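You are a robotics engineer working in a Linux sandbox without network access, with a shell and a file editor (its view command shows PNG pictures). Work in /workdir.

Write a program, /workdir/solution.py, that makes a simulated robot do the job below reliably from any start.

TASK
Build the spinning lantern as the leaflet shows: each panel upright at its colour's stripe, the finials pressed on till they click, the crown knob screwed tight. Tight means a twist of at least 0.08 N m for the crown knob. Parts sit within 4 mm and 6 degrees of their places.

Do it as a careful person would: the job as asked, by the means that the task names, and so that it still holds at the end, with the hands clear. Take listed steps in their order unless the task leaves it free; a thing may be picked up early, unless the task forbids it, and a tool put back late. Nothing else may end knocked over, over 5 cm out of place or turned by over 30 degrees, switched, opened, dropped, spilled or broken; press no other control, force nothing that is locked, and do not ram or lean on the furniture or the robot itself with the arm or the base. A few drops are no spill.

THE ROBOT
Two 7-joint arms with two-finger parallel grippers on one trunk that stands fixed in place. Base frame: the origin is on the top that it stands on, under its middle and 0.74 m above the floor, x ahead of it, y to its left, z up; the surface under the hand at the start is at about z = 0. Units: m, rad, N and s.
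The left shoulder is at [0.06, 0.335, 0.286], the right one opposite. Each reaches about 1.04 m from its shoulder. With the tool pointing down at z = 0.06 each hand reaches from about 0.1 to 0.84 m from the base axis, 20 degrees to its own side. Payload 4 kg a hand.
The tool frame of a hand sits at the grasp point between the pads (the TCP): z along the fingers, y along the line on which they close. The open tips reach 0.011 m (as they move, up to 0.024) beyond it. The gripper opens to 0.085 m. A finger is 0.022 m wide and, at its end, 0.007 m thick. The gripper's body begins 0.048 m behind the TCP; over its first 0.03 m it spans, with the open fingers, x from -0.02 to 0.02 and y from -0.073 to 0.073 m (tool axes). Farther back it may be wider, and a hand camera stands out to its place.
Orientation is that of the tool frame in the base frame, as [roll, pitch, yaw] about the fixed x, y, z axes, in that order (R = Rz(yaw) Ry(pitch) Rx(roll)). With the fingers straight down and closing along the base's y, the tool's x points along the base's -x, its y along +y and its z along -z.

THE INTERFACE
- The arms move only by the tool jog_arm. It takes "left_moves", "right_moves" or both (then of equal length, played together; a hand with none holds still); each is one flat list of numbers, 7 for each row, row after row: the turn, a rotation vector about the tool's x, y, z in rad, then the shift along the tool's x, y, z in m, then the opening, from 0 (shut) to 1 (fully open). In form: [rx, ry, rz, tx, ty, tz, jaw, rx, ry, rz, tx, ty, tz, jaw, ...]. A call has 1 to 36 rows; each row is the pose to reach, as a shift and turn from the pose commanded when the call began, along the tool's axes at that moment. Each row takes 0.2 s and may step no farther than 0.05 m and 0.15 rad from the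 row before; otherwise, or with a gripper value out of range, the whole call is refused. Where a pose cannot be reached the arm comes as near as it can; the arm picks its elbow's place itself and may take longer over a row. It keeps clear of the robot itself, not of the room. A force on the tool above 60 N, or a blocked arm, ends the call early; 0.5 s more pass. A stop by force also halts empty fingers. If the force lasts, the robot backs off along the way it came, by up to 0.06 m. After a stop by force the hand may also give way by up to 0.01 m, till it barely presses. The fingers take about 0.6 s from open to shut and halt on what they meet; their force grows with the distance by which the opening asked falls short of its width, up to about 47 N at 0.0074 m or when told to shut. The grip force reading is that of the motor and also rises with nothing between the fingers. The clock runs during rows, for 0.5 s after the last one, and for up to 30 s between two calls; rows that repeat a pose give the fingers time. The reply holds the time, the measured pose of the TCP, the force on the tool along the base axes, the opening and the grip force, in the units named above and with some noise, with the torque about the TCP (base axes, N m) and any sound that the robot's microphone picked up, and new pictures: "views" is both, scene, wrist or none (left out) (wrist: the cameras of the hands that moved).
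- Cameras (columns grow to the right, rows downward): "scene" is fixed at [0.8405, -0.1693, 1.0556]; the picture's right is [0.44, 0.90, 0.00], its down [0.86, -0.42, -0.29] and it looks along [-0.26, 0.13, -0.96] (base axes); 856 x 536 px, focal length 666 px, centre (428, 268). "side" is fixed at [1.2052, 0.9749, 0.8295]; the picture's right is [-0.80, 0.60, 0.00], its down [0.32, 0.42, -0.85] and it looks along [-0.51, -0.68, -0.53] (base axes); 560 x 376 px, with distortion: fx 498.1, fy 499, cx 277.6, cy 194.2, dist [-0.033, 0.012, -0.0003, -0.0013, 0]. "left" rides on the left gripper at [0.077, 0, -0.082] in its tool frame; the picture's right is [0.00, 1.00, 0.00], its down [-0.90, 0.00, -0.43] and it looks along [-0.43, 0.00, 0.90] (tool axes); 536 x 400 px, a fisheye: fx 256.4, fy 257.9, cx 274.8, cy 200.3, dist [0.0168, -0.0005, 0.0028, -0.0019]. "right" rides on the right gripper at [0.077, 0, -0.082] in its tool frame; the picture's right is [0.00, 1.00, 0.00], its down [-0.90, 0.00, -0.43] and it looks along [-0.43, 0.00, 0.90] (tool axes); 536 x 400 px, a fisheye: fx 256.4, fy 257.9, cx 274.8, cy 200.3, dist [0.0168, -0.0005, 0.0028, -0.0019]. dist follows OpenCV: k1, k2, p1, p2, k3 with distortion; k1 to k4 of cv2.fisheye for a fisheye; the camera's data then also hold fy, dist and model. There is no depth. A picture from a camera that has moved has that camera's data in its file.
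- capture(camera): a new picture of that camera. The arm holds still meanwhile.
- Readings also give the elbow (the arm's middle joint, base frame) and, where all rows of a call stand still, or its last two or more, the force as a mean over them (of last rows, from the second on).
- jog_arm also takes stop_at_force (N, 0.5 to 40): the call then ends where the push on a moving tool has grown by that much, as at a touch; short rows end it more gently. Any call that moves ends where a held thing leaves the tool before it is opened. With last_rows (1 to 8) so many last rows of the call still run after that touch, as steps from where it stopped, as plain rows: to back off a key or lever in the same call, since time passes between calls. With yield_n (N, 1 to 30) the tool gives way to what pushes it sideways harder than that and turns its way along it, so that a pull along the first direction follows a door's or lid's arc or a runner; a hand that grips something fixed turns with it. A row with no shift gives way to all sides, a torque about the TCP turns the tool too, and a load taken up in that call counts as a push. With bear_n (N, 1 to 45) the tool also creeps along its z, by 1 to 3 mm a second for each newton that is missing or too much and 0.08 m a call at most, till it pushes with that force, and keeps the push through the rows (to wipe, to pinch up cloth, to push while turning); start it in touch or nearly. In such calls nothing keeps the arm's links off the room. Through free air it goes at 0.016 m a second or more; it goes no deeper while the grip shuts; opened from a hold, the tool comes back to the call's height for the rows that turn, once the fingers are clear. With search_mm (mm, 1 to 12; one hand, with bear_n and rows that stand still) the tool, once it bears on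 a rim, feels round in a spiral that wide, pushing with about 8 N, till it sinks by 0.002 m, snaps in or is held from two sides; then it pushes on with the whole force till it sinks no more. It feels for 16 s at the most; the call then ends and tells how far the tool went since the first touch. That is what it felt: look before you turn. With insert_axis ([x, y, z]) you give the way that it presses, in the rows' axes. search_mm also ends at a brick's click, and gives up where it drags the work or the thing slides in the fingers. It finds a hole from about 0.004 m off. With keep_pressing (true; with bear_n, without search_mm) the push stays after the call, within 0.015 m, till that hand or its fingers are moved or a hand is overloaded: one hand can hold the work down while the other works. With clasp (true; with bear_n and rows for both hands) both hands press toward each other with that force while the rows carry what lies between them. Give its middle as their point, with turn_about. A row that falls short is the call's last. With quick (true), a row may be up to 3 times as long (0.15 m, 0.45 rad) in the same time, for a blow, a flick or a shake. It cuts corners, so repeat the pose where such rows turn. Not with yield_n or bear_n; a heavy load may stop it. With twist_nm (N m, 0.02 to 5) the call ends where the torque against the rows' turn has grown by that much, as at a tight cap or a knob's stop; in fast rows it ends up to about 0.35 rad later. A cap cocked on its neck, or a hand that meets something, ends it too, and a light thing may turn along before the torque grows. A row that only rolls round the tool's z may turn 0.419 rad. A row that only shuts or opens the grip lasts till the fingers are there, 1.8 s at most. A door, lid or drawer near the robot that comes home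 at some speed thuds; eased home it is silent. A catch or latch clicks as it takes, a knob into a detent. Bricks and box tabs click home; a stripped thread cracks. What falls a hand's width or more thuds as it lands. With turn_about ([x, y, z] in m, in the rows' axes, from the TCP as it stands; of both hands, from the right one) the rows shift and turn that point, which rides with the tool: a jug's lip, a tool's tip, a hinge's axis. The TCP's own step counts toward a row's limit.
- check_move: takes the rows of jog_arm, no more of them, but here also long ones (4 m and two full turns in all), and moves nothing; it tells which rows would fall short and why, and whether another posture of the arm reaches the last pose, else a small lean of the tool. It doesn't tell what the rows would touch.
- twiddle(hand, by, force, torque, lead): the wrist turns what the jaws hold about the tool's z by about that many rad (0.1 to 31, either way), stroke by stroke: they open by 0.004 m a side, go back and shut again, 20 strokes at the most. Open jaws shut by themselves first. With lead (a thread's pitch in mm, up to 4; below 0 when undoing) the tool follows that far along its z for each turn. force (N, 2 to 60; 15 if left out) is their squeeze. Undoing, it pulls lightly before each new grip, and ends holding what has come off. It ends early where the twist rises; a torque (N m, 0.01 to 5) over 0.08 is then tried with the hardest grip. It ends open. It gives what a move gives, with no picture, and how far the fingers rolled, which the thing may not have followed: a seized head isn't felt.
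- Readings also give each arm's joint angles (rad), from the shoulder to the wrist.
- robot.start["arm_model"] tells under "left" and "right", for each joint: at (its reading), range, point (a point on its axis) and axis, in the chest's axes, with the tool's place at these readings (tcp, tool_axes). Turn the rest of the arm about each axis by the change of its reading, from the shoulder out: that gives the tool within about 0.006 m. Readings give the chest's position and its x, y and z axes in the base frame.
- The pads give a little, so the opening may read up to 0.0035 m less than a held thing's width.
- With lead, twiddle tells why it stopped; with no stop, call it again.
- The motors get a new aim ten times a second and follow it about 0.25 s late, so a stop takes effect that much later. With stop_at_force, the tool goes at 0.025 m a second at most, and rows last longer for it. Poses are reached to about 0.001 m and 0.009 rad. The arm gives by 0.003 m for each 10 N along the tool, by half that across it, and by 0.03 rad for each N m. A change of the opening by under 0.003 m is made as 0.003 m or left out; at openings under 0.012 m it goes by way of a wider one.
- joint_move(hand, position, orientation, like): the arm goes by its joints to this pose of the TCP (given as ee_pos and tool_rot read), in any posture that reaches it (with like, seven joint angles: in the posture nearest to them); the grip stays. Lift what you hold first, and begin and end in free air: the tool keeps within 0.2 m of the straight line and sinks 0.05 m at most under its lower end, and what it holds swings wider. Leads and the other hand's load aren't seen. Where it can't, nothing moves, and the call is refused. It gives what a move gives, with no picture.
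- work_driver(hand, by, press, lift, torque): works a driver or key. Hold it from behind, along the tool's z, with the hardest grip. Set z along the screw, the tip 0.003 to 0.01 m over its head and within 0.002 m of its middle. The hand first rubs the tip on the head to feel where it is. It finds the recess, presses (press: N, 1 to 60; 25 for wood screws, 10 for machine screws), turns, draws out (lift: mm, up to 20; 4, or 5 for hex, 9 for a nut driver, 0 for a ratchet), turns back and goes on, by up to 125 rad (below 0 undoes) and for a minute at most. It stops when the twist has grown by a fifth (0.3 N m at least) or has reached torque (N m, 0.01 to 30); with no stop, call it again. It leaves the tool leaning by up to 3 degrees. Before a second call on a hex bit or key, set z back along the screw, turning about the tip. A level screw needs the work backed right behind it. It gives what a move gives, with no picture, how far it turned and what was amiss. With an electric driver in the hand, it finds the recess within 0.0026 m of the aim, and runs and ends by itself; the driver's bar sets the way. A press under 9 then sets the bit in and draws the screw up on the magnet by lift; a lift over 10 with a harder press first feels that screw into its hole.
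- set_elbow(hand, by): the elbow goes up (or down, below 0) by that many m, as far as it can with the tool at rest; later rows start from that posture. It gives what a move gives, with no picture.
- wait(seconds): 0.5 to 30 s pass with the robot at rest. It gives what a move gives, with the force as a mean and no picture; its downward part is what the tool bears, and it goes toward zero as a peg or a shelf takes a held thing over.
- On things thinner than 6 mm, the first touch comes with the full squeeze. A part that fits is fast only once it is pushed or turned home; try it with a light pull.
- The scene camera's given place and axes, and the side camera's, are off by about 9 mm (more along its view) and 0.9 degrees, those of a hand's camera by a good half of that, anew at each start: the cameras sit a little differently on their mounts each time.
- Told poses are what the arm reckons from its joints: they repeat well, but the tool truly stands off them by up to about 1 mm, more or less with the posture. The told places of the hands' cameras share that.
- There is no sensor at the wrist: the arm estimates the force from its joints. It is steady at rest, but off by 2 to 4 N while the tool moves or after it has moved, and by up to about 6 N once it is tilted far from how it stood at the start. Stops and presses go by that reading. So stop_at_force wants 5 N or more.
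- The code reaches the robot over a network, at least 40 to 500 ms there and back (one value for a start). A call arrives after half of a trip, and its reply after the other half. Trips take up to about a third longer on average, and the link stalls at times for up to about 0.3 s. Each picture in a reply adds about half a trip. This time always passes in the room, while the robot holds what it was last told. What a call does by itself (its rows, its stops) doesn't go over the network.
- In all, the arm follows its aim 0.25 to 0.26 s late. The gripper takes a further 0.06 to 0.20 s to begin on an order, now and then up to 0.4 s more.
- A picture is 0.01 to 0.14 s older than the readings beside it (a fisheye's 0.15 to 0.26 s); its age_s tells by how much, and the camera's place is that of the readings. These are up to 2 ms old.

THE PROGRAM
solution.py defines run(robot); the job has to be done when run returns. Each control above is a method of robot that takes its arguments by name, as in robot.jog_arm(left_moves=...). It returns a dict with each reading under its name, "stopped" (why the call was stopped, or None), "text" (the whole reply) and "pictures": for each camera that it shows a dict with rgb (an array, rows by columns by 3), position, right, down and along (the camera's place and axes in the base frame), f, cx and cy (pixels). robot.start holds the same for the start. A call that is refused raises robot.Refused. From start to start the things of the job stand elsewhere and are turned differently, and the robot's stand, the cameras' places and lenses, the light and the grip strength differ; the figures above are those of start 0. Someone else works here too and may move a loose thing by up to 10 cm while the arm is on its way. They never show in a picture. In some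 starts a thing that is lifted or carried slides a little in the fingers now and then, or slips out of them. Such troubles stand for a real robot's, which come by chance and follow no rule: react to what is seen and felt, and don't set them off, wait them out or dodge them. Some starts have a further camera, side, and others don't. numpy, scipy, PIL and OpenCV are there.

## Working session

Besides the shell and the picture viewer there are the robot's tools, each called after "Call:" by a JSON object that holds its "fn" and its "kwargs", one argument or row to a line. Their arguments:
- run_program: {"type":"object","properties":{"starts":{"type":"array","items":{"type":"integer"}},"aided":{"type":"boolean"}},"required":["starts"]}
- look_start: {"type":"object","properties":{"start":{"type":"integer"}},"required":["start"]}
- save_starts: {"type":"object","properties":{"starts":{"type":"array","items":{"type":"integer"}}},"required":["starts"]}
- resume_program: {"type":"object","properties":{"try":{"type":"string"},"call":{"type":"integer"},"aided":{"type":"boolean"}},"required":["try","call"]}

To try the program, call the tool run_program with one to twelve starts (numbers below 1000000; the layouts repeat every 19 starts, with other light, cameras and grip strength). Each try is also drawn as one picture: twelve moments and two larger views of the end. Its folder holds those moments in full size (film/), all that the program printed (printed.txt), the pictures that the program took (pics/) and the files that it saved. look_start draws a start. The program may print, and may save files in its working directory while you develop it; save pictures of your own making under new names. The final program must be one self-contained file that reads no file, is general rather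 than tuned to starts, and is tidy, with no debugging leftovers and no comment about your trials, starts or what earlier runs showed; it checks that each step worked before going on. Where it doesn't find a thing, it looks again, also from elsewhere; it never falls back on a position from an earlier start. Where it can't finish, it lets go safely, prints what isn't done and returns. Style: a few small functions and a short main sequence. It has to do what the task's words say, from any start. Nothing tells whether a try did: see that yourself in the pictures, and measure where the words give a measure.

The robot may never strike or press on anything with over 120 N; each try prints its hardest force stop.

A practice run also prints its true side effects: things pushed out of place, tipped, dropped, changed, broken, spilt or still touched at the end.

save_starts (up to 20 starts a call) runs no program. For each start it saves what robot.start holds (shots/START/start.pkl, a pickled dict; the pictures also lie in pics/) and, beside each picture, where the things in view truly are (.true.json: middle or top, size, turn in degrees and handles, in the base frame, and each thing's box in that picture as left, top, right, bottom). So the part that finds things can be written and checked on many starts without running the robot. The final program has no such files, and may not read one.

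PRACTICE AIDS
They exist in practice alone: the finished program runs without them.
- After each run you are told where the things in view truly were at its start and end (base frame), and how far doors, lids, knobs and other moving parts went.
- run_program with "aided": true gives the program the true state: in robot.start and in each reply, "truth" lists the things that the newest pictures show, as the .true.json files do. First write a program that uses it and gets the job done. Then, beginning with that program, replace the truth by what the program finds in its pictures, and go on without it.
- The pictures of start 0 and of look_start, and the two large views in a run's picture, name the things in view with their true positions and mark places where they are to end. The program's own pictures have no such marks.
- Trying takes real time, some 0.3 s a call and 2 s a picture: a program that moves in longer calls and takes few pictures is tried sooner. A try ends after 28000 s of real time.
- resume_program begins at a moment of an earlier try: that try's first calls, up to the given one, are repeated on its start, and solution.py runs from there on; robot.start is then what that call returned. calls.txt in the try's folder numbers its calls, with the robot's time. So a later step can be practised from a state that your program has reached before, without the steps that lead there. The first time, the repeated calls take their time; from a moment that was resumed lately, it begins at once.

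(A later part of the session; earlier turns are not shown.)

```bash
cd /workdir; cat src/c_vision.py src/c_zfind.py
```

```text
# ---------------------------------------------------------------- pictures

GAMMA = 2.2
BLUR = 0.15  # pixels by which all edges of a picture may seem to lie farther in or out


def tint_score(tint, rgb):
    """How much of a tint the colours have; it steps down across an outline of that tint."""
    r, g, b = np.moveaxis(rgb + 12.0, -1, 0)
    if tint == "red":
        return (r - g) / (r + g)
    if tint == "green":
        return (2 * g - r - b) / (2 * g + r + b) * 1.5
    if tint == "blue":
        return (2 * b - r - g) / (2 * b + r + g)
    if tint == "yellow":
        return (np.minimum(r, g) - b) / 255
    if tint == "gold":
        return (np.minimum(r, g) - b) / (np.minimum(r, g) + b)
    if tint == "white":
        least = np.minimum(np.minimum(r, g), b)
        return 0.6 * least / np.maximum(np.maximum(r, g), b) + 0.3 * np.log(least / 255)
    return np.log((r + g + b) / 765) / (2 if tint == "bright" else -2)


class View:
    """A picture with its camera's pose and lens."""

    def __init__(self, picture, pose):
        self.rgb, self.pose = picture["rgb"].astype(np.float32), pose
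        self.focal = np.array([picture["f"], picture.get("fy", picture["f"])])
        self.centre = np.array([picture["cx"], picture["cy"]])
        self.fisheye = picture["dist"] if picture.get("model") == "fisheye" else None
        self.hands, self.blockers, self.likeness = [], [], {}

    def behind(self, things):
        """The view, with the hands and these things marked as hiding what is behind them."""
        self.blockers = self.hands + [(thing.part.solids, thing.pose) for thing in things]
        return self

    def project(self, points):
        local = (points - self.pose[:3, 3]) @ self.pose[:3, :3]
        if self.fisheye is None:
            return local[..., :2] / local[..., 2:] * self.focal + self.centre
        off = np.hypot(local[..., 0], local[..., 1]) + 1e-12
        angle = np.arctan2(off, local[..., 2]).clip(0, 1.45)
        bent = angle * np.polyval(np.r_[self.fisheye[::-1], 1], angle ** 2)
        return local[..., :2] * (bent / off)[..., None] * self.focal + self.centre

    def shows(self, pixels, margin=3):
        height, width = self.rgb.shape[:2]
        inside = np.all((pixels > margin) & (pixels < [width - margin, height - margin]), axis=-1)
        if self.fisheye is not None:
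            inside &= np.linalg.norm(pixels - self.centre, axis=-1) < 0.49 * width - margin
        return inside

    def colours(self, pixels):
        pixels = pixels.astype(np.float32)
        return cv2.remap(self.rgb, pixels[..., 0], pixels[..., 1], cv2.INTER_CUBIC, borderMode=cv2.BORDER_REPLICATE).clip(0, 255)


def outline(view, solids, pose):
    """The visible outline of a part: points in its own frame, their tints and their normals in the picture."""
    eye = apply(inv(pose), view.pose[:3, 3])
    pixel = 1 / view.focal[0]
    rims = [(solid, *solid.rim(eye, 2.5 * pixel)) for solid in solids if solid.tint]
    owner = np.concatenate([[solids.index(solid)] * len(points) for solid, points, _ in rims])
    points, out = (np.vstack([rim[k] for rim in rims]) for k in (1, 2))
    palette = np.array([solid.tint or "" for solid in solids])
    tints = palette[owner]
    rays, depth = unit(points - eye), np.linalg.norm(points - eye, axis=1)
    outer = rays + 2 * pixel * out
    others = owner != np.arange(len(solids))[:, None]
    hidden = np.array([solid.entry(eye, rays) for solid in solids]) < depth - 0.4 * MM
    beside = np.where(others, [solid.entry(eye, outer) - 1e-7 * k for k, solid in enumerate(solids)], np.inf)
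    crowded = (beside < depth - 2 * MM) & [solid.distance(points) > 0.2 * MM for solid in solids]
    alike = np.isfinite(beside.min(0)) & (palette[beside.argmin(0)] == tints)
    keep = ~(np.any(others & (hidden | crowded), axis=0) | alike)
    for blockers, where in view.blockers:
        local = inv(where) @ pose
        for solid in blockers:
            for probe in (rays - 2 * pixel * out, outer):
                keep &= solid.entry(apply(local, eye), probe @ local[:3, :3].T) > depth + 2 * MM
    pixels = view.project(apply(pose, points))
    ahead = view.project(apply(pose, points + 0.1 * MM * np.cross(rays, out))) - pixels
    normals = unit(ahead[:, ::-1] * [1, -1])
    normals *= np.sign(np.sum(normals * (view.project(apply(pose, points + 0.1 * MM * out)) - pixels), 1))[:, None]
    keep &= view.shows(pixels)
    return points[keep], tints[keep], pixels[keep], normals[keep]


def find_edges(view, tints, pixels, normals, reach):
    """For each outline pixel, the offset along its normal to the best edge of its tint, and that edge's weight."""
    offsets = np.arange(-reach - 2.5, reach + 2.75, 0.5)
    line = pixels[:, None] + offsets[:, None] * normals[:, None]
    sideways = normals[:, None, ::-1] * [1, -1]
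    colours = sum(view.colours(line + k * sideways) for k in (-1, 0, 1)) / 3
    scores = np.zeros(colours.shape[:2])
    for tint in set(tints):
        scores[tints == tint] = tint_score(tint, colours[tints == tint])
    contrast = scores[:, :-6] - scores[:, 6:]
    contrast[tints == "steel"] = np.abs(contrast[tints == "steel"])
    light = 255 * (colours / 255) ** GAMMA
    step = unit(light[:, :-6] - light[:, 6:])[:, 2:-2]
    rise = light[:, 2:-4] - light[:, 4:-2]
    before, slope, after = (np.sum(rise[:, 2 + k:rise.shape[1] - 2 + k] * step, -1) for k in (-1, 0, 1))
    sharp = np.linalg.norm(colours[:, 4:-6] - colours[:, 6:-4], axis=-1)
    peak = (slope >= before) & (slope >= after) & (slope > 0)
    weight = np.clip(contrast[:, 2:-2] / 0.12, 0, 1) * np.clip(sharp / 8, 0, 1) * peak
    merit = weight * np.sqrt(np.clip(contrast[:, 2:-2], 0, 0.4)) / (1 + (offsets[5:-5] / reach) ** 2)
    best = np.arange(len(pixels)), merit.argmax(1)
    fine = 0.25 * (after - before)[best] / np.maximum((2 * slope - before - after)[best], 1e-6)
    return offsets[5:-5][best[1]] + fine.clip(-0.25, 0.25), weight[best]


class Fit:
    """A fitted pose, and the share of the outline that the pictures bear out."""

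    def __init__(self, pose, support, count):
        self.pose, self.support, self.count = pose, support, count


def settle(views, solids, arrange, freedoms, reaches):
    """Finds the x, kept near 0, for which the outline at the pose arrange(x) lies on the pictures' edges."""
    x = np.zeros(freedoms)
    for reach in reaches:
        found = []
        for view in views:
            points, tints, pixels, normals = outline(view, solids, arrange(x))
            if len(points):
                offsets, weights = find_edges(view, tints, pixels, normals, reach)
                found.append((view, points, normals, pixels + offsets[:, None] * normals, weights))
        if not found:
            return Fit(arrange(x), 0.0, 0)

        def misfit(pose):
            return np.concatenate([np.sum((v.project(apply(pose, p)) - goal) * n, 1) for v, p, n, goal, _ in found])

        weights = np.concatenate([f[4] for f in found])
        errors = misfit(arrange(x))
        slopes = np.array([misfit(arrange(x + 0.01 * axis)) - errors for axis in np.eye(freedoms)]).T / 0.01
        slopes, step = np.c_[slopes, np.full(len(errors), BLUR)], np.zeros(freedoms + 1)
        for scale in np.geomspace(reach, max(0.15 * reach, 0.4), 6):
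            trust = weights / (1 + ((errors + slopes @ step) / scale) ** 2) ** 2 / max(1, 0.25 * reach) ** 2
            step = -np.linalg.solve(slopes.T * trust @ slopes + np.eye(freedoms + 1), slopes.T @ (trust * errors) + np.r_[x, 0])
        x += step[:-1]
    return Fit(arrange(x), float(np.mean(weights / (1 + misfit(arrange(x)) ** 4))), len(weights))


def fit(views, solids, start, slack, reaches=(8, 5, 3, 2, 2), frame=None):
    """Fits a part's pose. slack tells how free it is along (mm) and about (degrees) the axes of frame, by default its own."""
    frame = start if frame is None else frame
    scale, local = np.asarray(slack) * np.repeat([MM, DEG], 3), inv(frame) @ start
    return settle(views, solids, lambda x: frame @ from_six(x * scale) @ local, 6, reaches)


def fit_camera(views, plinth):
    """Fits the plinth together with the camera's seat on the hand that took the views; gives both."""
    scale = np.r_[4 * MM, 4 * MM, 6 * MM, 0.6 * DEG, 0.6 * DEG, 0.6 * DEG, 10 * MM, 10 * MM, 5 * DEG]

    def arrange(x):
        x = x * scale
        for view in views:
            view.pose = view.tool @ MOUNT @ from_six(x[:6])
        return plinth @ shift(*x[6:8]) @ turn(z=x[8])

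    return settle(views, PLINTH.solids, arrange, 9, (14, 12, 8, 6, 4, 3, 2, 2)), inv(views[0].tool) @ views[0].pose


# ---------------------------------------------------------------- searching

TABLE = np.array([[0.36, -0.56], [0.76, 0.64]])
CELL = 2 * MM
LIKENESS = {"red": (0.2, 0.4), "green": (0.2, 0.35), "blue": (0.1, 0.3), "yellow": (0.17, 0.32), "gold": (0.2, 0.4),
            "white": (0.25, 0.45), "dark": (0.3, 0.55)}


class Thing:
    """A part, where it is, and the views that showed it there."""

    def __init__(self, part, pose, views=()):
        self.part, self.pose, self.views = part, pose, list(views)

    @property
    def middle(self):
        return apply(self.pose, (0, 0, 0.45 * self.part.size[2]))

    @property
    def skin(self):
        return apply(self.pose, self.part.skin)

    def covers(self, point):
        return self.part.bulk.distance(apply(inv(self.pose), point)) < 5 * MM


def around(point, radius):
    return np.asarray(point[:2]) + [[-radius], [radius]]


def tint_map(views, tint, points):
    """How like the tint a level grid of points looks, as a mean over the views that show it."""
    total, weight = 0.0, 1e-6
    for view in views:
        if tint not in view.likeness:
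            view.likeness[tint] = np.interp(tint_score(tint, view.rgb), LIKENESS[tint], (0, 1)).astype(np.float32)
        coarse = cv2.resize(points, None, fx=0.25, fy=0.25, interpolation=cv2.INTER_AREA)
        pixels = view.project(coarse)
        trust = view.shows(pixels) / np.sum((coarse - view.pose[:3, 3]) ** 2, axis=-1)
        fine = cv2.resize(np.dstack([pixels, trust]).astype(np.float32), points.shape[1::-1])
        total = total + fine[..., 2] * cv2.remap(view.likeness[tint], fine[..., 0], fine[..., 1], cv2.INTER_LINEAR)
        weight = weight + fine[..., 2]
    return total / weight


def stencil(part, height, tint, yaw):
    """The part's cross-section in that tint, less a band round it; it sums to zero."""
    half = int(np.hypot(*part.size[:2]) / 2 / CELL) + 6
    x, y = np.mgrid[-half:half + 1, -half:half + 1] * CELL
    points = apply(turn(z=-yaw), np.dstack([x, y, np.full_like(x, height)]))
    inside = np.any([solid.distance(points) < CELL / 3 for solid in part.solids if solid.tint == tint], axis=0)
    near, far = (cv2.dilate(inside.astype(np.uint8), cv2.getStructuringElement(cv2.MORPH_ELLIPSE, (size, size))) for size in (3, 9))
    return (inside / inside.sum() - (far - near) / np.sum(far - near)).astype(np.float32)


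def likely_places(views, part, zone, count):
    """Rough upright poses where the pictures look most like the part, best first."""
    rows, columns = 4 * np.ceil((zone[1] - zone[0]) / (4 * CELL)).astype(int)
    x, y = np.mgrid[:rows, :columns] * CELL + zone[0][:, None, None]
    maps = {(height, tint): tint_map(views, tint, np.dstack([x, y, np.full_like(x, part.level + height)]))
            for height in part.slices for tint in {solid.tint for solid in part.solids if solid.tint in LIKENESS and solid.spans(height)}}
    yaws = np.arange(0, part.period or 1e-3, (10 if part is PLINTH else 5) * DEG)
    scores = np.array([np.mean([cv2.filter2D(likeness, -1, stencil(part, *key, yaw), borderType=cv2.BORDER_REPLICATE)
                                for key, likeness in maps.items()], axis=0) for yaw in yaws])
    best, places = scores.max(0), []
    while len(places) < count and best.max() > 0.05:
        cell = np.unravel_index(best.argmax(), best.shape)
        places.append(shift(x[cell], y[cell], part.level) @ turn(z=yaws[scores[:, cell[0], cell[1]].argmax()]))
        best[np.hypot(x - x[cell], y - y[cell]) < 0.7 * part.size[:2].max()] = 0
    return places


def refit(views, part, pose, reaches=(8, 5, 3, 2, 2), rise=4, twist=20):
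    """Fits a part that rests on something, in the nearest views that show it."""
    middle = Thing(part, pose).middle
    views = sorted((view for view in views if view.shows(view.project(middle))), key=lambda view: np.linalg.norm(view.pose[:3, 3] - middle))
    lean = part.lean if tilt_of(pose) < 1 else 0.5
    return fit(views[:4], part.solids, pose, (6, 6, 0.05 if part.racked else rise, lean, lean, twist), reaches, shift(*middle))


def fit_at(views, part, place):
    """The best fit at a rough place; the small round parts may have toppled."""
    starts = [place]
    if part in (FINIAL, KNOB):
        starts += [place @ shift(z=part.width / 2) @ turn(z=way * DEG) @ turn(y=np.pi / 2) @ shift(z=-part.slices[0]) for way in range(0, 360, 45)]
    if part is POST:
        starts = [place @ turn(z=yaw * DEG) for yaw in (0, 30, 60)]
    if part in PANELS.values():
        starts = [place @ shift(x=aside * MM) @ turn(z=yaw * DEG) for aside in (-5, 0, 5) for yaw in (-12, 0, 12)]
    best = max((refit(views, part, start, (9, 6, 4, 3)) for start in starts), key=lambda found: found.support)
    return refit(views, part, best.pose, (4, 3, 2, 2))


def search(views, part, zone, known, count=1):
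    """Up to count things of a kind, none of them where a known thing is."""
    places = [place for place in likely_places(views, part, zone, count + 20) if not any(thing.covers(Thing(part, place).middle) for thing in known)]
    things = []
    for found in sorted((fit_at(views, part, place) for place in places[:count + 4]), key=lambda found: -found.support):
        thing = Thing(part, found.pose, views)
        thing.support = found.support  #DBG
        if found.support > 0.52 and found.count > 25 and not any(other.covers(thing.middle) for other in known + things):
            things.append(thing)
    return things[:count]
```

```bash
cd /workdir; cat src/d_arm.py src/e_bench.py
```

```text
# ---------------------------------------------------------------- arms

WIDEST = 0.085
DOWN = turn(y=np.pi)
MOUNT = shift(0.077, 0, -0.0815) @ turn(y=-25.5 * DEG) @ turn(z=np.pi / 2)
UPPER_ARM, FOREARM, WRIST = 0.421, 0.314, 0.31
HULL = skin(HAND + fingers(WIDEST), 25 * MM)


def hand_pose(position, yaw):
    """The fingers straight down; at yaw 0 the camera is on the robot's side."""
    return shift(*position) @ turn(z=yaw) @ DOWN


def upright(pose):
    return hand_pose(pose[:3, 3], yaw_of(pose @ DOWN))


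def raised(pose, height):
    return shift(z=height) @ pose


def apart(hand, other):
    """How much room there is between two hands."""
    return cdist(apply(hand, HULL), apply(other, HULL)).min()


class Arm:
    """One arm with its gripper and camera. aim is the pose that it was last told, bound how far to the right its wrist may go."""

    def __init__(self, robot, name, readings):
        self.robot, self.name, self.readings = robot, name, readings
        self.side = 1 if name == "left" else -1
        self.shoulder = np.array([0.06, 0.335 * self.side, 0.286])
        self.rest, self.bound = hand_pose((0.45, 0.37 * self.side, 0.34), np.pi), -0.4
        self.camera, self.opening, self.load, self.heard = MOUNT, WIDEST, None, ""
        self.aim = self.pose

    def read(self, reply):
        """Takes in a reply, whose readings both arms share; gives why the call stopped, if it did."""
        self.reply = reply  #DBG
        self.readings.update(reply)
        self.heard += str(reply.get("heard") or "")
        return reply["stopped"] or ""

    @property
    def pose(self):
        return shift(*self.readings[self.name + "_ee_pos"]) @ turn(*Rotation.from_euler("xyz", self.readings[self.name + "_tool_rot"]).as_rotvec())

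    @property
    def gap(self):
        return self.readings[self.name + "_finger_gap"]

    @property
    def held(self):
        """The load where it is now."""
        return Thing(self.load.part, self.pose @ self.load.pose)

    def posture(self, pose):
        """With the elbow up: the wrist's distance and bearing from the shoulder, its bend, and its twist from mid-travel."""
        span = apply(pose, (0, 0, -WRIST)) - self.shoulder
        stretch, bearing = np.linalg.norm(span), np.arctan2(span[1], span[0])
        slope = np.arcsin(span[2] / stretch) - np.arccos(np.clip((stretch ** 2 + FOREARM ** 2 - UPPER_ARM ** 2) / (2 * stretch * FOREARM), -1, 1))
        forearm = np.array([np.cos(bearing), np.sin(bearing), np.tan(slope)]) * np.cos(slope) @ pose[:3, :3]
        return stretch, bearing, np.arccos(np.clip(forearm[2], -1, 1)), np.arctan2(forearm[1], forearm[0])

    def strain(self, pose):
        """0 for an easy pose, 10 and more for one at the arm's limits or with the wrist out of bounds."""
        stretch, _, bend, twist = self.posture(pose)
        return (np.interp(stretch, (0.35, 0.42, 0.66, 0.7, 0.722, 0.735, 0.9), (10, 0, 0, 0.3, 1.5, 10, 50))
                + np.interp(bend, (0.25, 0.5, 1.8, 1.95, 2.05), (10, 0, 0, 1, 10))
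                + np.interp(abs(twist), (0, 1.6, 2.3, 2.55, 2.7), (0, 0.05, 0.25, 1, 10))
                + np.interp(self.bound - apply(pose, (0, 0, -WRIST))[1], (0, 0.04), (0, 10)))

    def play(self, poses, **options):
        """Runs through the poses; tells whether it stopped early."""
        rows = [np.r_[to_six(inv(self.aim) @ pose)[[3, 4, 5, 0, 1, 2]], self.opening / WIDEST] for pose in poses]
        reason = self.read(self.robot.jog_arm(**{self.name + "_moves": np.concatenate(rows).tolist()}, **options))
        miss = to_six(inv(poses[-1]) @ self.pose)
        stopped = bool(reason) or np.linalg.norm(miss[:3]) > 12 * MM or np.linalg.norm(miss[3:]) > 4 * DEG
        if "row's line" in reason:
            line = [pose for first, last in zip([self.aim] + poses, poses) for pose in self.path(first, last, 0.3 * MM)]
            self.aim = min(line, key=lambda pose: np.linalg.norm((pose - self.pose)[:3, 3]))
        else:
            self.aim = self.pose if stopped else poses[-1]
        st(self, 'play%d %s' % (len(poses), {k: v for k, v in options.items() if k != 'insert_axis'} or ''), stopped and not reason)  #DBG
        return stopped

    def path(self, start, goal, step):
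        """Poses along a straight line, with the wrist turning the way that stays within its travel."""
        change = np.subtract(self.posture(upright(goal)), self.posture(upright(start)))
        yaw = change[1] + change[3]
        lean = to_six(inv(start) @ turn(z=-yaw) @ goal)[3:]
        line = goal[:3, 3] - start[:3, 3]
        count = int(max(np.linalg.norm(line) / step, (abs(yaw) + np.linalg.norm(lean)) / 0.145)) + 1
        poses = []
        for part in np.arange(1, count + 1) / count:
            poses.append(turn(z=yaw * part) @ start @ turn(*lean * part))
            poses[-1][:3, 3] = start[:3, 3] + line * part
        return poses

    def through(self, goals, step):
        """Poses from the aim through the goals, with a pause at each."""
        return [pose for start, goal in zip([self.aim, *goals], goals) for pose in self.path(start, goal, step) + [goal]]

    def follow(self, poses, **options):
        """Plays any number of poses; tells whether it stopped early."""
        return any(self.play(poses[first:first + 36], **options) for first in range(0, len(poses), 36))

    def move(self, *goals, step=0.045):
        """Goes through the goals in straight lines through free air, more gently with a load; tells whether it got there."""
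        stopped = self.follow(self.through(goals, min(step, 0.025) if self.load else step))
        error = to_six(inv(self.aim) @ self.pose)
        self.aim = self.aim @ from_six(error * (1 if np.linalg.norm(error[:3]) > 1.5 * MM else 0.3))
        return not stopped

    def feel(self, *legs, force=8):
        """Goes down through the legs, each a goal and a step for each row, till it touches; tells whether it did."""
        poses = [self.aim]
        for goal, step in legs:
            if goal[2, 3] < poses[-1][2, 3]:
                poses += self.path(poses[-1], goal, step)
        touched = self.follow(poses[1:], stop_at_force=force)
        lag = (self.pose - self.aim)[2, 3]
        if lag > 2.5 * MM:
            self.aim = raised(self.aim, lag)
        return touched or lag > 2.5 * MM

    def grip(self, opening):
        self.opening = float(np.clip(opening, 0, WIDEST))
        self.play([self.aim])

    def holds(self, part):
        return self.readings[self.name + "_gripper_force"] > 3 and 0.5 * part.width < self.gap < part.width + 1.5 * MM

    def snap(self):
        view = View(self.robot.capture(camera=self.name)["pictures"][self.name], self.pose @ self.camera)
        view.tool, view.hands = self.pose, [(fingers(self.gap), self.pose)]
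        keep(self, view)  #DBG
        return view.behind([])


# ---------------------------------------------------------------- the bench

FIELD = np.array([[0.1, -0.7], [0.9, 0.8]])
BOARD = 8 * MM
HAND_SKIN = skin(HAND, 9 * MM)
SLOT = [block(None, (-12, 12), (-38, 38), (0, 20))]
TRAY = [block(None, (-130, 130), (-15, 15), (0, 26)), block(None, (-130, 130), (15, 229), (0, 8))]
ON_TRAY = (POST, SPINDLE, ROOF, FINIAL, KNOB)
ROOM = 0.04  # between the two hands


class Trouble(Exception):
    """A step that can't be finished."""


def cells(points):
    return tuple(((points[:, :2].clip(*FIELD) - FIELD[0]) / CELL).round().astype(int).T)


def survey_poses(arm):
    near, far = (0.22, 0.44) if arm.side > 0 else (-0.12, -0.32)
    return [hand_pose((x, y, 0.22), np.pi) for x, y in ((0.64, near), (0.5, near), (0.5, far), (0.64, far))]


def half_table(arm):
    return TABLE.clip((0, -0.05), None) if arm.side > 0 else TABLE.clip(None, (1, 0.15))


def rested(part, pose):
    """The pose, set down on the table or on a board if it is nearly there."""
    lowest = apply(pose, part.bulk.points)[:, 2].min()
    error = lowest - (BOARD if lowest > BOARD / 2 else 0)
    return pose if part.racked or abs(error) > 3 * MM else raised(pose, -error)


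class Bench:
    """The arms and all that stands before them."""

    def __init__(self, robot):
        readings = dict(robot.start)
        self.robot, self.arms = robot, [Arm(robot, name, readings) for name in ("right", "left")]
        self.plinth, self.tray, self.loose, self.built = None, None, [], []
        # The leaflet leans back from the near edge of the work.
        x = np.arange(FIELD[0, 0], FIELD[1, 0] + CELL, CELL)
        self.ground = np.tile(np.interp(x, (0.27, 0.405), (0.28, 0))[:, None], cells(FIELD)[1][1] + 1).astype(np.float32)

    def other(self, arm):
        return self.arms[arm.side < 0]

    def near(self, thing):
        """The things that may hide a thing."""
        return [other for other in self.built[1:] + self.loose if other is not thing and np.linalg.norm(other.middle - thing.middle) < 0.17]

    def move_lantern(self, pose):
        change = pose @ inv(self.plinth.pose)
        for thing in self.built:
            thing.pose = change @ thing.pose

    def add_fixture(self, solids, pose):
        points = apply(pose, skin(solids, CELL / 2))
        np.maximum.at(self.ground, cells(points), points[:, 2])

    def relief(self, margin, without=None):
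        """The height of everything over each spot, widened by the margin. Till they are found, parts may stand anywhere."""
        heights = np.maximum(self.ground, 0 if self.built else 0.155)
        for thing in self.loose + self.built:
            if thing is not without:
                np.maximum.at(heights, cells(thing.skin), thing.skin[:, 2])
        size = 2 * round(margin / CELL) + 1
        return cv2.dilate(heights, cv2.getStructuringElement(cv2.MORPH_ELLIPSE, (size, size)))

    def way(self, arm, goal):
        """Corners up, across and down to the goal, or to as near over it as is safe, even for a load that has slid in the fingers.

        Half way the hand straightens and draws in if the direct way strains the arm."""
        relief = self.relief(14 * MM)
        body = np.vstack([HAND_SKIN, skin(fingers(arm.gap)), skin(fingers(arm.opening))])
        droop = np.zeros(len(body))
        if arm.load:
            part = arm.load.part
            body, droop = np.vstack([body, arm.load.skin]), np.r_[droop, np.full(len(part.skin), 0.8 * (part.size[2] - part.tips))]

        def safe_level(poses):
            return 14 * MM + max(pose[2, 3] + np.max(relief[cells(points)] + droop - points[:, 2]) for pose in poses for points in [apply(pose, body)])

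        goal = raised(goal, max(0, safe_level([goal]) - goal[2, 3]))
        direct = arm.path(arm.aim, goal, 0.015)
        middle = upright(direct[len(direct) // 2])
        inward = unit(arm.shoulder - middle[:3, 3]) * (1, 1, 0)
        ways = []
        for vias in ([], [middle], [shift(*inward * 0.05) @ middle]):
            level = safe_level([arm.aim] + arm.through([*vias, goal], 0.015))
            start, *others = [raised(pose, max(0, level - pose[2, 3])) for pose in (arm.aim, *vias, goal)]
            ways.append([start] * int(level > arm.aim[2, 3]) + others + [goal] * int(level > goal[2, 3]))
        return min(ways, key=lambda corners: max(0.8, *map(arm.strain, arm.through(corners, 0.03))) + 0.1 * len(corners))

    def travel(self, arm, goal):
        """Takes a hand to the goal; the other one first goes to rest if it is in the way."""
        other = self.other(arm)
        for attempt in range(3):
            corners = self.way(arm, goal)
            crowded = attempt or min(apart(pose, other.aim) for pose in arm.through(corners, 0.03)) < ROOM
            if crowded and goal is not arm.rest and not other.load:
                self.travel(other, other.rest)
            if arm.move(*corners) or (arm.load and not arm.holds(arm.load.part)):
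                return
            arm.move(raised(arm.aim, 0.02))
        raise Trouble(f"the {arm.name} arm's way is blocked")

    def park(self):
        for arm in self.arms:
            self.travel(arm, arm.rest)

    def look_from(self, arm, poses):
        views = []
        for pose in poses:
            self.travel(arm, pose)
            views.append(arm.snap())
        return views

    def calibrate(self, arm, seed):
        """Looks at the plinth from all round and at the arm's side of the table, and fits the plinth and the hand camera's seat.

        Gives the views, or none if the plinth is not near the seed."""
        ring = [hand_pose(seed[:3, 3] + (0, 0, height), yaw * DEG * arm.side) @ shift(x=-back)
                for yaw, height, back in ((25, 0.26, 0), (100, 0.22, 0.02), (265, 0.22, 0.02), (180, 0.2, 0.04))]
        views = self.look_from(arm, ring)
        starts = likely_places(views, PLINTH, around(seed[:3, 3], 0.14), 1)
        found = refit(views, PLINTH, starts[0], (14, 12, 8, 6)) if starts else None
        if not found or np.linalg.norm((found.pose - seed)[:2, 3]) > 0.03:
            return self.calibrate(arm, found.pose) if found and found.support > 0.15 else []
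        arm.move(raised(ring[-1], -0.09))
        views.append(arm.snap())
        arm.move(ring[-1])
        views += self.look_from(arm, survey_poses(arm))
        found, camera = fit_camera(views, found.pose)
        log('calibrated', arm.name, s6(found.pose), found.support, s6(inv(MOUNT) @ camera))  #DBG
        if found.support < 0.6:
            return []
        self.plinth, arm.camera = Thing(PLINTH, found.pose), camera
        return views

    def survey(self):
        """Finds the plinth and the loose parts."""
        self.park()
        picture = self.robot.capture(camera="scene")["pictures"]["scene"]
        camera = np.vstack([np.array([picture[key] for key in ("right", "down", "along", "position")]).T, (0, 0, 0, 1)])
        seeds, views = likely_places([View(picture, camera)], PLINTH, TABLE, 3), {}
        for arm in self.arms:
            views[arm] = next(filter(None, (self.calibrate(arm, seed) for seed in seeds)), None)
            if not views[arm]:
                raise Trouble("the plinth was not found")
            seeds = [self.plinth.pose] + seeds
        self.built = [self.plinth]
        for part in KIT:
            for arm in self.arms_for(part):
                self.note(part, views[arm], half_table(arm))
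        for part in (POST, *PANELS.values()):
            if self.missing(part):
                self.look_for(part)
        self.add_racks()

    def arms_for(self, part):
        return self.arms[::-1] if part in ON_TRAY else self.arms

    def add_racks(self):
        """The panels stand in slots, with a cabinet beyond them, and the posts squarely in a row along the edge of a tray."""
        for thing in self.loose:
            if thing.part in PANELS.values():
                self.add_fixture(SLOT, thing.pose)
                for arm in self.arms:
                    arm.bound = thing.pose[1, 3] - 0.18
        row = np.array([thing.pose[:2, 3] for thing in self.loose if thing.part in (POST, SPINDLE)])
        if len(row) > 2:
            along = np.linalg.svd(row - row.mean(0))[2][0]
            self.tray = shift(*(row.min(0) + row.max(0)) / 2) @ turn(z=np.arctan(along[1] / along[0]))
            self.add_fixture(TRAY, self.tray)
            for thing in self.loose:
                if thing.part is POST:
                    thing.pose = shift(*thing.pose[:3, 3]) @ turn(z=yaw_of(self.tray))

    def missing(self, part):
        return KIT[part] - sum(thing.part is part for thing in self.loose + self.built)

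    def note(self, part, views, zone):
        """Adds the missing parts of a kind that the views show in the zone, and gives them."""
        things = search(views, part, zone, self.loose + self.built, self.missing(part)) if self.missing(part) else []
        for thing in things:
            log('found', part.name, s6(thing.pose), round(thing.support, 2))  #DBG
            thing.pose = rested(part, thing.pose)
        self.loose += things
        return things

    def look_for(self, part, point=None):
        """Searches for missing parts of a kind, round a point, if there is one, and then all over the table; gives those it finds."""
        things = []
        if point is not None:
            spots = [np.r_[point[:2] + step, 0.19].clip((0.47, self.arms[0].bound + 0.05, 0), (0.66, 0.5, 1))
                     for step in ((-0.06, -0.05), (-0.06, 0.05), (0.02, 0))]
            views = self.look_from(self.arms[int(point[1] > self.plinth.pose[1, 3])], [hand_pose(spot, np.pi) for spot in spots])
            things = self.note(part, views, around(point, 0.15).clip(*TABLE))
        for arm in self.arms_for(part):
            things = things or self.note(part, self.look_from(arm, survey_poses(arm)), half_table(arm))
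        return things
```

```bash
cd /workdir; cat src/f_plan.py src/g_job.py
```

```text
# ---------------------------------------------------------------- planning a grip

PAD = 11 * MM  # half a finger's width
PINCH = 8 * MM  # from the finger tips to the middle of the grip
PLAY = 12 * MM  # by which the fingers open wider than a part
CROWDING = {2 * MM: 8, 4 * MM: 1.5, 8 * MM: 0.5, 14 * MM: 0.15}  # the cost of coming so near to another thing
CARRY = 0.17  # the height at which a part passes over all others
ROCK = 18 * DEG  # from this tilt a small round part rocks onto its foot by itself


class Plan:
    """Which arm takes a thing, its hand's pose in the thing's frame, and the thing's pose at the goal."""

    def __init__(self, cost, arm, thing, grip, goal):
        self.cost, self.arm, self.thing, self.grip, self.goal = cost, arm, thing, grip, goal


class Rating:
    """Rates a hand's pose by the strain on the arm and by how near the open hand comes to other things."""

    def __init__(self, bench, thing, carry):
        self.reliefs, self.carry = [(bench.relief(margin, thing), cost) for margin, cost in CROWDING.items()], carry
        self.body = np.vstack([HAND_SKIN, skin(fingers(thing.part.width + PLAY), 4 * MM)])
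        self.headroom = np.where(np.arange(len(self.body)) < len(HAND_SKIN), 20 * MM, -0.5 * MM)

    def __call__(self, arm, pose, grip):
        hand = pose @ grip
        strain = max(arm.strain(hand), arm.strain(raised(hand, max(0, self.carry - pose[2, 3]))))
        if strain > 20:
            return strain + 10
        points = apply(hand, self.body)
        spots, heights = cells(points), points[:, 2] - self.headroom
        return strain + 3 * abs(hand[2, 1]) + sum(cost for relief, cost in self.reliefs if np.any(relief[spots] > heights))


def crossing(arm, thing):
    """The cost of reaching over to the other arm's side."""
    return np.interp(thing.pose[1, 3] * arm.side, (-0.45, -0.3, 0, 0.1), (10, 2, 0.2, 0))


def grip_pose(part, yaw, lean, aside):
    """The hand's pose in the part's frame, leaning about the line on which the fingers close."""
    tips = shift(aside, 0, part.tips + PAD * abs(np.sin(lean))) @ shift(x=-PINCH * np.sin(lean))
    return turn(z=yaw) @ tips @ turn(y=lean) @ DOWN @ shift(z=-finger_reach(part.width))


def grip_sets(part):
    """Lists of grips that differ in their yaw alone, each with its cost and those yaws."""
    flat = part in PANELS.values()
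    yaws = np.array([90, 270] if flat else range(0, 360, 90 if part is POST else 15)) * DEG
    for lean in (0,) if part is KNOB else (0, 10, -10, 20, -20, 30, -30, 40, -40):
        for aside in (0, 20 * MM, -20 * MM) if flat else (0,):
            yield (lean / 30) ** 2 * (1.3 if lean > 0 else 1) + 15 * abs(aside), yaws, [grip_pose(part, yaw, lean * DEG, aside) for yaw in yaws]


def plan_carry(bench, thing, goal):
    """The easiest way to bring a standing thing to the goal, or to a pose that looks the same."""
    rate, period, plans = Rating(bench, thing, CARRY), thing.part.period, []
    for arm in bench.arms:
        for cost, yaws, grips in grip_sets(thing.part):
            cost += crossing(arm, thing)
            if not plans or cost < min(plan.cost for plan in plans):
                take, put = (np.array([rate(arm, pose, grip) for grip in grips]) for pose in (thing.pose, goal))
                turns = yaws - yaws[:, None]
                costs = take[:, None] + put + (1000 * np.abs(wrap(turns, period)) if period else 0)
                first, last = np.unravel_index(costs.argmin(), costs.shape)
                plans.append(Plan(cost + costs.min(), arm, thing, grips[first], goal @ turn(z=turns[first, last])))
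    return min(plans, key=lambda plan: plan.cost)


def belly_down(pose):
    """A round part's pose, turned about its axis so that its x points up."""
    return pose @ turn(z=np.arctan2(pose[2, 1], pose[2, 0]))


def lying_grips(part, tilts, edges):
    """Grips on a lying part, in its belly-down frame, with the wrist tilted toward its tip and the fingers' edge so far from its foot."""
    for tilt, edge in zip(tilts, edges):
        up = PAD * abs(np.sin(tilt)) - 7 * MM
        for flip in (0, np.pi):
            yield shift(up, 0, edge + PAD * np.cos(tilt)) @ turn(y=np.pi / 2 - tilt) @ DOWN @ turn(z=flip) @ shift(z=-finger_reach(part.width))


def free_spots(bench, thing):
    """Level places for a small part: on the tray, else where it lies."""
    spots = [] if bench.tray is None else apply(bench.tray, [(x, y, BOARD) for x in (-0.07, -0.03, 0.01, 0.05) for y in (0.09, 0.14, 0.19)])
    relief = bench.relief(36 * MM, thing)
    return [shift(*spot) for spot in spots if relief[cells(spot[None])] < BOARD + MM] or [shift(*thing.middle[:2], thing.skin[:, 2].min())]


def plan_stand(bench, thing):
    """The easiest way to set a lying round part on its foot, or else to lay it down where that can be done."""
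    part, rate, plans = thing.part, Rating(bench, thing, 0.05), []
    thing.pose, spots = belly_down(thing.pose), free_spots(bench, thing)
    tipped = shift(x=-part.width / 2) @ turn(y=-ROCK) @ shift(x=part.width / 2)
    standing = [spot @ turn(z=yaw * DEG) @ tipped for spot in spots for yaw in range(0, 360, 30)]
    lying = [spot @ shift(z=part.width / 2) @ turn(z=-np.pi / 2) @ turn(y=-np.pi / 2) for spot in spots]
    tilts = np.array([22, 30, 38, 46]) * DEG
    edges = (2 * MM - (part.width / 2 - 7 * MM + 2 * PAD * np.sin(tilts)) * np.sin(ROCK)) / np.cos(ROCK)
    options = [(0, lying_grips(part, tilts, edges), standing)]
    options += [(2.5 + 100 * edge, lying_grips(part, np.arange(-30, 31, 15) * DEG, [edge] * 5), lying) for edge in (-3 * MM, 2 * MM, 6 * MM)]
    for cost, grips, goals in options:
        takes = [(cost + crossing(arm, thing) + rate(arm, thing.pose, grip), arm, grip) for grip in grips for arm in bench.arms]
        for take, arm, grip in sorted(takes, key=lambda take: take[0])[:4]:
            plans += [Plan(take + rate(arm, goal, grip), arm, thing, grip, goal) for goal in goals]
    return min(plans, key=lambda plan: plan.cost)


def plan_watch(watcher, hands, target):
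    """A pose from which a hand's camera sees a target under the other hand, best along the line on which that one's fingers close."""
    options = []
    for bearing, distance, height, side in product(np.arange(30, 151, 15) * DEG * watcher.side, (0.2, 0.24, 0.28), (0.15, 0.22), (1, -1)):
        out, height = np.array([np.cos(bearing), np.sin(bearing), 0]), height + max(0, 0.12 - target[2])
        roll = turn(x=side * (np.arctan2(distance, height) - 33 * DEG))
        pose = hand_pose(target + out * distance + UP * height, bearing - side * np.pi / 2) @ roll @ shift(-0.037, 0, 0.0815)
        crowding = np.interp(min(apart(pose, hand) for hand in hands), (ROOM, 1.5 * ROOM), (20, 0)) + np.interp(pose[0, 3], (0.33, 0.38), (5, 0))
        options.append((watcher.strain(pose) + crowding + 5 * np.hypot(distance, height) - 3 * min(0.85, abs(out @ hands[-1][:3, 1])), pose))
    return min(options, key=lambda option: option[0])[1]


# ---------------------------------------------------------------- picking

class Slip(Exception):
    """A part has left the fingers."""


def check_hold(arm):
    if not arm.holds(arm.load.part):
        raise Slip


def is_lying(thing):
    return tilt_of(thing.pose) > 1


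def sight(bench, arm, thing):
    """Looks whether a loose thing is still there, and refines its pose."""
    part, view = thing.part, arm.snap().behind(bench.near(thing))
    twist = 0.5 if part is POST else 20
    found = refit([view], part, thing.pose, rise=0.5, twist=twist)
    note_fit('sight', view, part, thing.pose, found)  #DBG
    if found.support < 0.5 or found.count < 20:
        return False
    both = refit([view] + thing.views, part, found.pose, (3, 2, 2), rise=0.5, twist=twist)
    note_fit('both', view, part, thing.pose, both)  #DBG
    still = np.linalg.norm(Thing(part, both.pose).middle - Thing(part, found.pose).middle) < 4 * MM and both.support > 0.5
    pose, thing.views = (both.pose, thing.views + [view]) if still else (found.pose, [view])
    if not part.period:
        pose = belly_down(pose) if is_lying(thing) else pose @ turn(z=yaw_of(inv(pose) @ thing.pose))
    thing.pose = rested(part, pose)
    return True


def grab(bench, plan):
    """Grips the thing as planned and draws it steadily up; tells whether the hand has it."""
    arm, thing, part = plan.arm, plan.thing, plan.thing.part
    hand = thing.pose @ plan.grip
    back = unit(UP - hand[2, 1] * hand[:3, 1])
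    clear = shift(*back * (thing.skin[:, 2].max() - apply(hand, skin(fingers(part.width)))[:, 2].min() + 20 * MM)) @ hand
    arm.move(clear)
    arm.feel((hand, 5 * MM))
    if arm.pose[2, 3] - hand[2, 3] < 2.5 * MM:
        arm.grip(part.width - part.squeeze)
        if arm.holds(part):
            # The fingers centre and square the part, but only across the line on which they close.
            error = to_six(inv(arm.pose) @ hand) * (1, 0, 1, 0, 1, 0)
            arm.move(clear, step=8 * MM)
            if arm.holds(part):
                arm.load = Thing(part, from_six(error) @ inv(plan.grip))
                bench.loose.remove(thing)
                return True
    log('  ! grab failed')  #DBG
    arm.grip(part.width + PLAY)
    arm.move(clear, step=0.02)
    return False


def let_go(arm):
    """Opens the fingers and draws them up off the part."""
    part = arm.load.part
    rise = arm.held.skin[:, 2].max() - apply(arm.pose, skin(fingers(part.width)))[:, 2].min() + 25 * MM
    arm.load = None
    arm.grip(max(part.width + 11 * MM, 14 * MM))
    arm.move(raised(arm.aim, rise), step=0.02)


def set_down(bench, arm, goal):
    """Sets the held part down outside the lantern."""
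    part, hand = arm.load.part, goal @ inv(arm.load.pose)
    bench.travel(arm, raised(hand, 0.02))
    check_hold(arm)
    arm.feel((raised(hand, 8 * MM), 5 * MM), (raised(hand, -4 * MM), 1.5 * MM), force=6)
    log('   stood at %.1f' % ((arm.pose - hand)[2, 3] * 1e3))  #DBG
    let_go(arm)
    if abs(tilt_of(goal) - ROCK) < DEG:
        goal = shift(*apply(goal, (-part.width / 2, 0, 0)) + unit(goal[:3, 0] * (1, 1, 0)) * part.width / 2)
    bench.loose.append(Thing(part, goal))


def pick(bench, part, goal):
    """Takes a part of the kind in the way that suits the goal, standing it up first if it lies; gives the plan."""
    fresh = []
    for _ in range(10):
        things = [thing for thing in bench.loose if thing.part is part] or bench.look_for(part)
        plans = [plan_carry(bench, thing, goal) for thing in things if not is_lying(thing)] or [plan_stand(bench, thing) for thing in things]
        if not plans:
            raise Trouble(f"no {part.name} was found")
        plan = min(plans, key=lambda plan: plan.cost)
        arm, thing = plan.arm, plan.thing
        log('PICK', part.name, arm.name, 'cost %.2f' % plan.cost, 'grip', s6(plan.grip), 'at', s6(thing.pose), 'goal', s6(plan.goal))  #DBG
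        arm.opening = min(part.width + PLAY, WIDEST)
        bench.travel(arm, raised(thing.pose @ plan.grip, 0.045 if is_lying(thing) else part.size[2] - part.tips + 0.03))
        if not sight(bench, arm, thing) and thing not in fresh:
            log('  ! not sighted')  #DBG
            bench.loose.remove(thing)
            fresh = bench.look_for(part, thing.middle)
            continue
        fresh = []
        if grab(bench, plan):
            if not is_lying(thing):
                return plan
            set_down(bench, arm, plan.goal)
    raise Trouble(f"the {part.name} could not be picked up")


# ---------------------------------------------------------------- measuring at the lantern

def needs_watcher(part):
    """Tells whether the part stands so far out of the fingers that the other hand's camera can see how it hangs."""
    return part.size.max() > 0.05


def look(bench, arm, part):
    """The hands' pictures of the lantern. The first updates its pose, and the other is brought in line with that."""
    base = inv(bench.plinth.pose)
    model = [Solid(apply(base @ thing.pose, solid.points), solid.tint) for thing in bench.built for solid in thing.part.solids]
    views, lined_up = [], []
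    for eye in [arm, bench.other(arm)][:1 + needs_watcher(part)]:
        view, other = eye.snap(), bench.other(eye)
        view.hands.append((HAND + fingers(other.gap), other.pose))
        views.append(view.behind(bench.loose + ([arm.held] if arm.load else [])))
        found = fit([view], model, shift(*bench.plinth.pose[:2, 3]) @ turn(z=yaw_of(bench.plinth.pose)), (2, 2, 0.3, 0.05, 0.05, 1.5))
        note_fit('lantern', view, PLINTH, bench.plinth.pose, found)  #DBG
        if found.support > 0.4 and found.count > 60:
            if lined_up:
                view.pose = bench.plinth.pose @ inv(found.pose) @ view.pose
            else:
                bench.move_lantern(found.pose)
            lined_up.append(view)
    if not lined_up:
        follow_plinth(bench, views)
    return views


def follow_plinth(bench, views):
    """Finds the plinth again after it has been moved."""
    places = likely_places(views, PLINTH, around(bench.plinth.middle, 0.14), 2)
    found = max((refit(views, PLINTH, place, (14, 12, 8, 6, 4, 3, 2)) for place in places), key=lambda found: found.support, default=None)
    log('  ! lantern not seen', found and (s6(found.pose), found.support, found.count))  #DBG
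    if found and found.support > 0.5 and found.count > 100:
        bench.move_lantern(found.pose)


def fit_load(bench, arm, views):
    """Finds how the part sits in the fingers: it may have slid down and swung about the pads."""
    part, pose = arm.load.part, arm.held.pose
    views = [view.behind(bench.built) for view in views]
    pads = arm.pose @ shift(z=finger_reach(arm.gap) - PINCH)
    swings = [pads @ turn(y=angle * DEG) @ inv(pads) for angle in ((0, -5, 5) if part.size[2] > 0.1 else (0,))]
    starts = [raised(swing @ pose, -drop) for drop in np.arange(0, part.size[2] - part.tips, 6 * MM) for swing in swings]
    fits = [fit(views, part.solids, start, (2, 0.5, 3, 0.4, 3, 0.4), (6, 4, 3), pads) for start in starts]
    best = max(fits, key=lambda found: found.support + 0.03 * (found is fits[0]))
    found = fit(views, part.solids, best.pose, (1.5, 0.4, 1.5, 0.4, 2, 0.4), (3, 2, 2), pads)
    for view in views: note_fit('load', view, part, pose, found)  #DBG
    log('   in hand change', s6(inv(pads) @ found.pose @ inv(pose) @ pads), 'first %.2f' % fits[0].support)  #DBG
    if found.support > 0.35:
        arm.load.pose = inv(arm.pose) @ found.pose


def host_offset(bench, arm, views, seat):
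    """How far the tops of the seat's hosts stand off their places."""
    offsets = []
    for host in (host.thing for host in seat.hosts):
        top, screens = (0, 0, host.part.size[2]), bench.near(host) + [arm.held]
        found = fit([view.behind(screens) for view in views], host.part.solids, host.pose, (0.8, 0.8, 0.3, 0.7, 0.7, 2), (6, 4, 3, 2, 2))
        for view in views: note_fit('host', view, host.part, host.pose, found)  #DBG
        offsets.append((apply(found.pose, top) - apply(host.pose, top)) * (found.support > 0.4 and found.count > 15))
    log('   offsets', (np.array(offsets) * 1e3).round(1).tolist())  #DBG
    return np.mean(offsets, axis=0) * (1, 1, 0) if offsets else np.zeros(3)


def shows_seated(bench, views, thing):
    """Tells whether the views show the thing where it belongs."""
    found = fit([view.behind(bench.near(thing)) for view in views], thing.part.solids, thing.pose, (1.5, 1.5, 1.5, 1.5, 1.5, 2))
    for view in views: note_fit('placed', view, thing.part, thing.pose, found)  #DBG
    error = inv(thing.pose) @ found.pose
    return found.support > 0.4 and found.count > 12 and np.linalg.norm(error[:3, 3]) < 3.5 * MM and tilt_of(error) < 5 * DEG


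# ---------------------------------------------------------------- placing

NUDGES = np.array([(0, 0, 0), (0, 0, 0), (1.3, 0, 0), (-1.3, 0, 0), (0, 1.3, 0), (0, -1.3, 0)]) * MM
THREAD = 5.7 * MM  # how far the knob goes down its thread


class Seat:
    """A part's place on the plinth. entry is how far above it the part meets what guides it: the hosts, or else the plinth."""

    def __init__(self, part, pose, entry, hosts=()):
        self.part, self.pose, self.entry, self.hosts, self.thing = part, pose, entry * MM, hosts, None


def post_watcher(bench, arm, seat, home):
    """Brings the free hand's camera to bear on the mouth of the seat, if there is a way."""
    watcher, mouth = bench.other(arm), apply(bench.plinth.pose @ seat.pose, (0, 0, seat.entry + 0.01))
    with suppress(Trouble):
        bench.travel(watcher, plan_watch(watcher, [arm.aim, raised(home, seat.entry), home], mouth))


def lower(arm, home, entry, offset):
    """Lowers the part through the mouth of its seat, which stands off by the offset; tells whether it touched down."""
    mouth = shift(*offset) @ raised(home, entry)
    level = max(arm.aim[2, 3], mouth[2, 3] + 16 * MM)
    arm.move(*[raised(pose, level - pose[2, 3]) for pose in (arm.aim, mouth)], raised(mouth, 16 * MM))
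    touched = arm.feel((raised(mouth, 6 * MM), 5 * MM), (raised(mouth, -6 * MM), 2 * MM), (raised(home, 5 * MM), 5 * MM), (raised(home, -7 * MM), 2 * MM))
    log('   height %.1f' % ((arm.pose - home)[2, 3] * 1e3), 'lateral', (arm.pose - home)[:2, 3] * 1e3)  #DBG
    check_hold(arm)
    return touched


def insert(bench, plan, seat):
    """Brings the held part into its seat; tells whether it sits there. It draws the part back and measures anew when it catches."""
    arm, spot = plan.arm, inv(bench.plinth.pose) @ plan.goal

    def home():
        return bench.plinth.pose @ spot @ inv(arm.load.pose)

    def is_home():
        return -6 * MM < (arm.pose - home())[2, 3] < 3 * MM

    for nudge in NUDGES:
        bench.travel(arm, shift(*unit(home()[:3, 0] * (1, 1, 0)) * -0.035) @ raised(home(), seat.entry + 0.02))
        check_hold(arm)
        if needs_watcher(seat.part):
            post_watcher(bench, arm, seat, home())
        views = look(bench, arm, seat.part)
        check_hold(arm)
        fit_load(bench, arm, views)
        arm.heard = ""
        touched = lower(arm, home(), seat.entry, host_offset(bench, arm, views, seat) + nudge)
        if touched and not is_home():
            fit_load(bench, arm, look(bench, arm, seat.part))
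            log('  ! caught; now height %.1f' % ((arm.pose - home())[2, 3] * 1e3))  #DBG
        if touched and is_home():
            return True
        arm.move(raised(arm.aim, max(0, (home() - arm.aim)[2, 3] + seat.entry) + 16 * MM), step=8 * MM)
    return False


def click_finial(arm, finial):
    """Presses on the finial's tip with the shut fingers, harder each time, till it clicks."""
    arm.grip(0)
    tip = apply(finial.pose, (0, 0, FINIAL.size[2]))
    hand = shift(*(tip - apply(arm.aim, (0, 0, finger_reach(0))))) @ arm.aim
    inward = unit((arm.shoulder - tip) * (1, 1, 0))
    for forces in ((16, 24, 32, 40), (40, 15)):
        if "snap" not in arm.heard:
            arm.move(raised(hand, 8 * MM))
            arm.feel((raised(hand, -6 * MM), 2 * MM))
            log('   tip at %.1f' % ((arm.pose - hand)[2, 3] * 1e3))  #DBG
        for force in forces:
            if "snap" not in arm.heard:
                arm.feel((shift(*(0.15 * inward - UP) * 0.04) @ arm.aim, 2.5 * MM), force=force)
    arm.move(raised(hand, 25 * MM))
    finial.pose = raised(finial.pose, -1.3 * MM)
    return "snap" in arm.heard


def screw_knob(bench, arm):
    """Turns the knob down its thread; tells whether it came tight at the thread's end."""
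    start = arm.pose
    for _ in range(5):
        reason = arm.read(bench.robot.twiddle(hand=arm.name, by=31, force=30, torque=0.13, lead=1))
        arm.aim, arm.opening = arm.pose, arm.gap
        st(arm, 'twiddle', True)  #DBG
        if reason:
            return "torque" in reason and (start - arm.pose)[2, 3] > THREAD / 2
    return False


def confirm(bench, arm, thing):
    """Looks whether a thing sits in its place under the hand, if need be from two more sides."""
    if np.linalg.norm(arm.pose[:2, 3] - thing.middle[:2]) > 0.08:
        return False
    for aside in (None, 0.05, -0.1):
        if aside:
            bench.travel(arm, raised(upright(arm.aim), 0.01) @ shift(y=aside))
        if shows_seated(bench, look(bench, arm, thing.part), thing):
            return True
    log('  ! not confirmed')  #DBG
    return False


def mount(bench, seat):
    """Fetches a part for the seat and fits it, beginning again if it slips out or won't go in."""
    save_state(bench, seat)  #DBG
    part = seat.part
    for _ in range(5):
        thing, fast = Thing(part, bench.plinth.pose @ seat.pose), None
        try:
            plan = pick(bench, part, thing.pose)
            arm = plan.arm
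            if not insert(bench, plan, seat):
                log('  ! put back')  #DBG
                set_down(bench, arm, plan.thing.pose)
                continue
            fast = part is not KNOB or screw_knob(bench, arm)
            let_go(arm)
        except Slip:
            arm = next(arm for arm in bench.arms if arm.load)
            log('SLIP', part.name, s6(arm.pose))  #DBG
            arm.load = None
            arm.grip(part.width + PLAY)
        spot = arm.pose[:3, 3]
        thing.pose = raised(bench.plinth.pose @ seat.pose, -THREAD * (part is KNOB and bool(fast)))
        if confirm(bench, arm, thing) or (not bench.look_for(part, spot) and fast):
            seat.thing = thing
            bench.built.append(thing)
            if part is FINIAL and not click_finial(arm, thing):
                print("Not done: a finial did not click")
            if part is KNOB and not fast:
                print("Not done: the crown knob is not tight")
            return
    raise Trouble(f"the {part.name} could not be fitted")


# ---------------------------------------------------------------- the leaflet

def leaflet(bench):
    """The seats in the leaflet's order; of like parts, the one farthest from the left shoulder comes first."""
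    corners = sorted(CORNERS, key=lambda corner: -np.linalg.norm(apply(bench.plinth.pose, np.r_[corner, 0] * MM) - bench.arms[1].shoulder))
    lights = [Seat(LIGHT, shift(x * MM, 0, 18 * MM), 8) for x in (28, -28)]
    spindle = Seat(SPINDLE, shift(z=8.5 * MM), 17.5)
    drum = Seat(DRUM, shift(z=71 * MM), 56.5, [spindle])
    vane = Seat(VANE, shift(z=111 * MM), 16.5, [drum])
    posts = [Seat(POST, shift(x * MM, y * MM, 10 * MM), 16) for x, y in corners]
    panels = [Seat(part, STRIPES[tint] @ shift(55 * MM, 0, 26 * MM), 110.5, [post for post in posts if post.pose[:3, 3] @ STRIPES[tint][:3, 0] > 0])
              for tint, part in PANELS.items()]
    roof = Seat(ROOF, shift(z=136.3 * MM), 16, posts)
    finials = [Seat(FINIAL, raised(post.pose, 132.5 * MM), 10, [post]) for post in posts]
    return [*lights, spindle, drum, vane, *posts, *panels, roof, *finials, Seat(KNOB, shift(z=156.3 * MM + THREAD), 4.3, [roof])]


def build(bench):
    try:
        if bench.plinth is None:
            bench.survey()
            bench.seats = leaflet(bench)
        for seat in bench.seats:
            if seat.thing is None:
                mount(bench, seat)
    except Trouble as trouble:
        print("Not done:", trouble)
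    bench.park()


def run(robot):
    build(Bench(robot))
```

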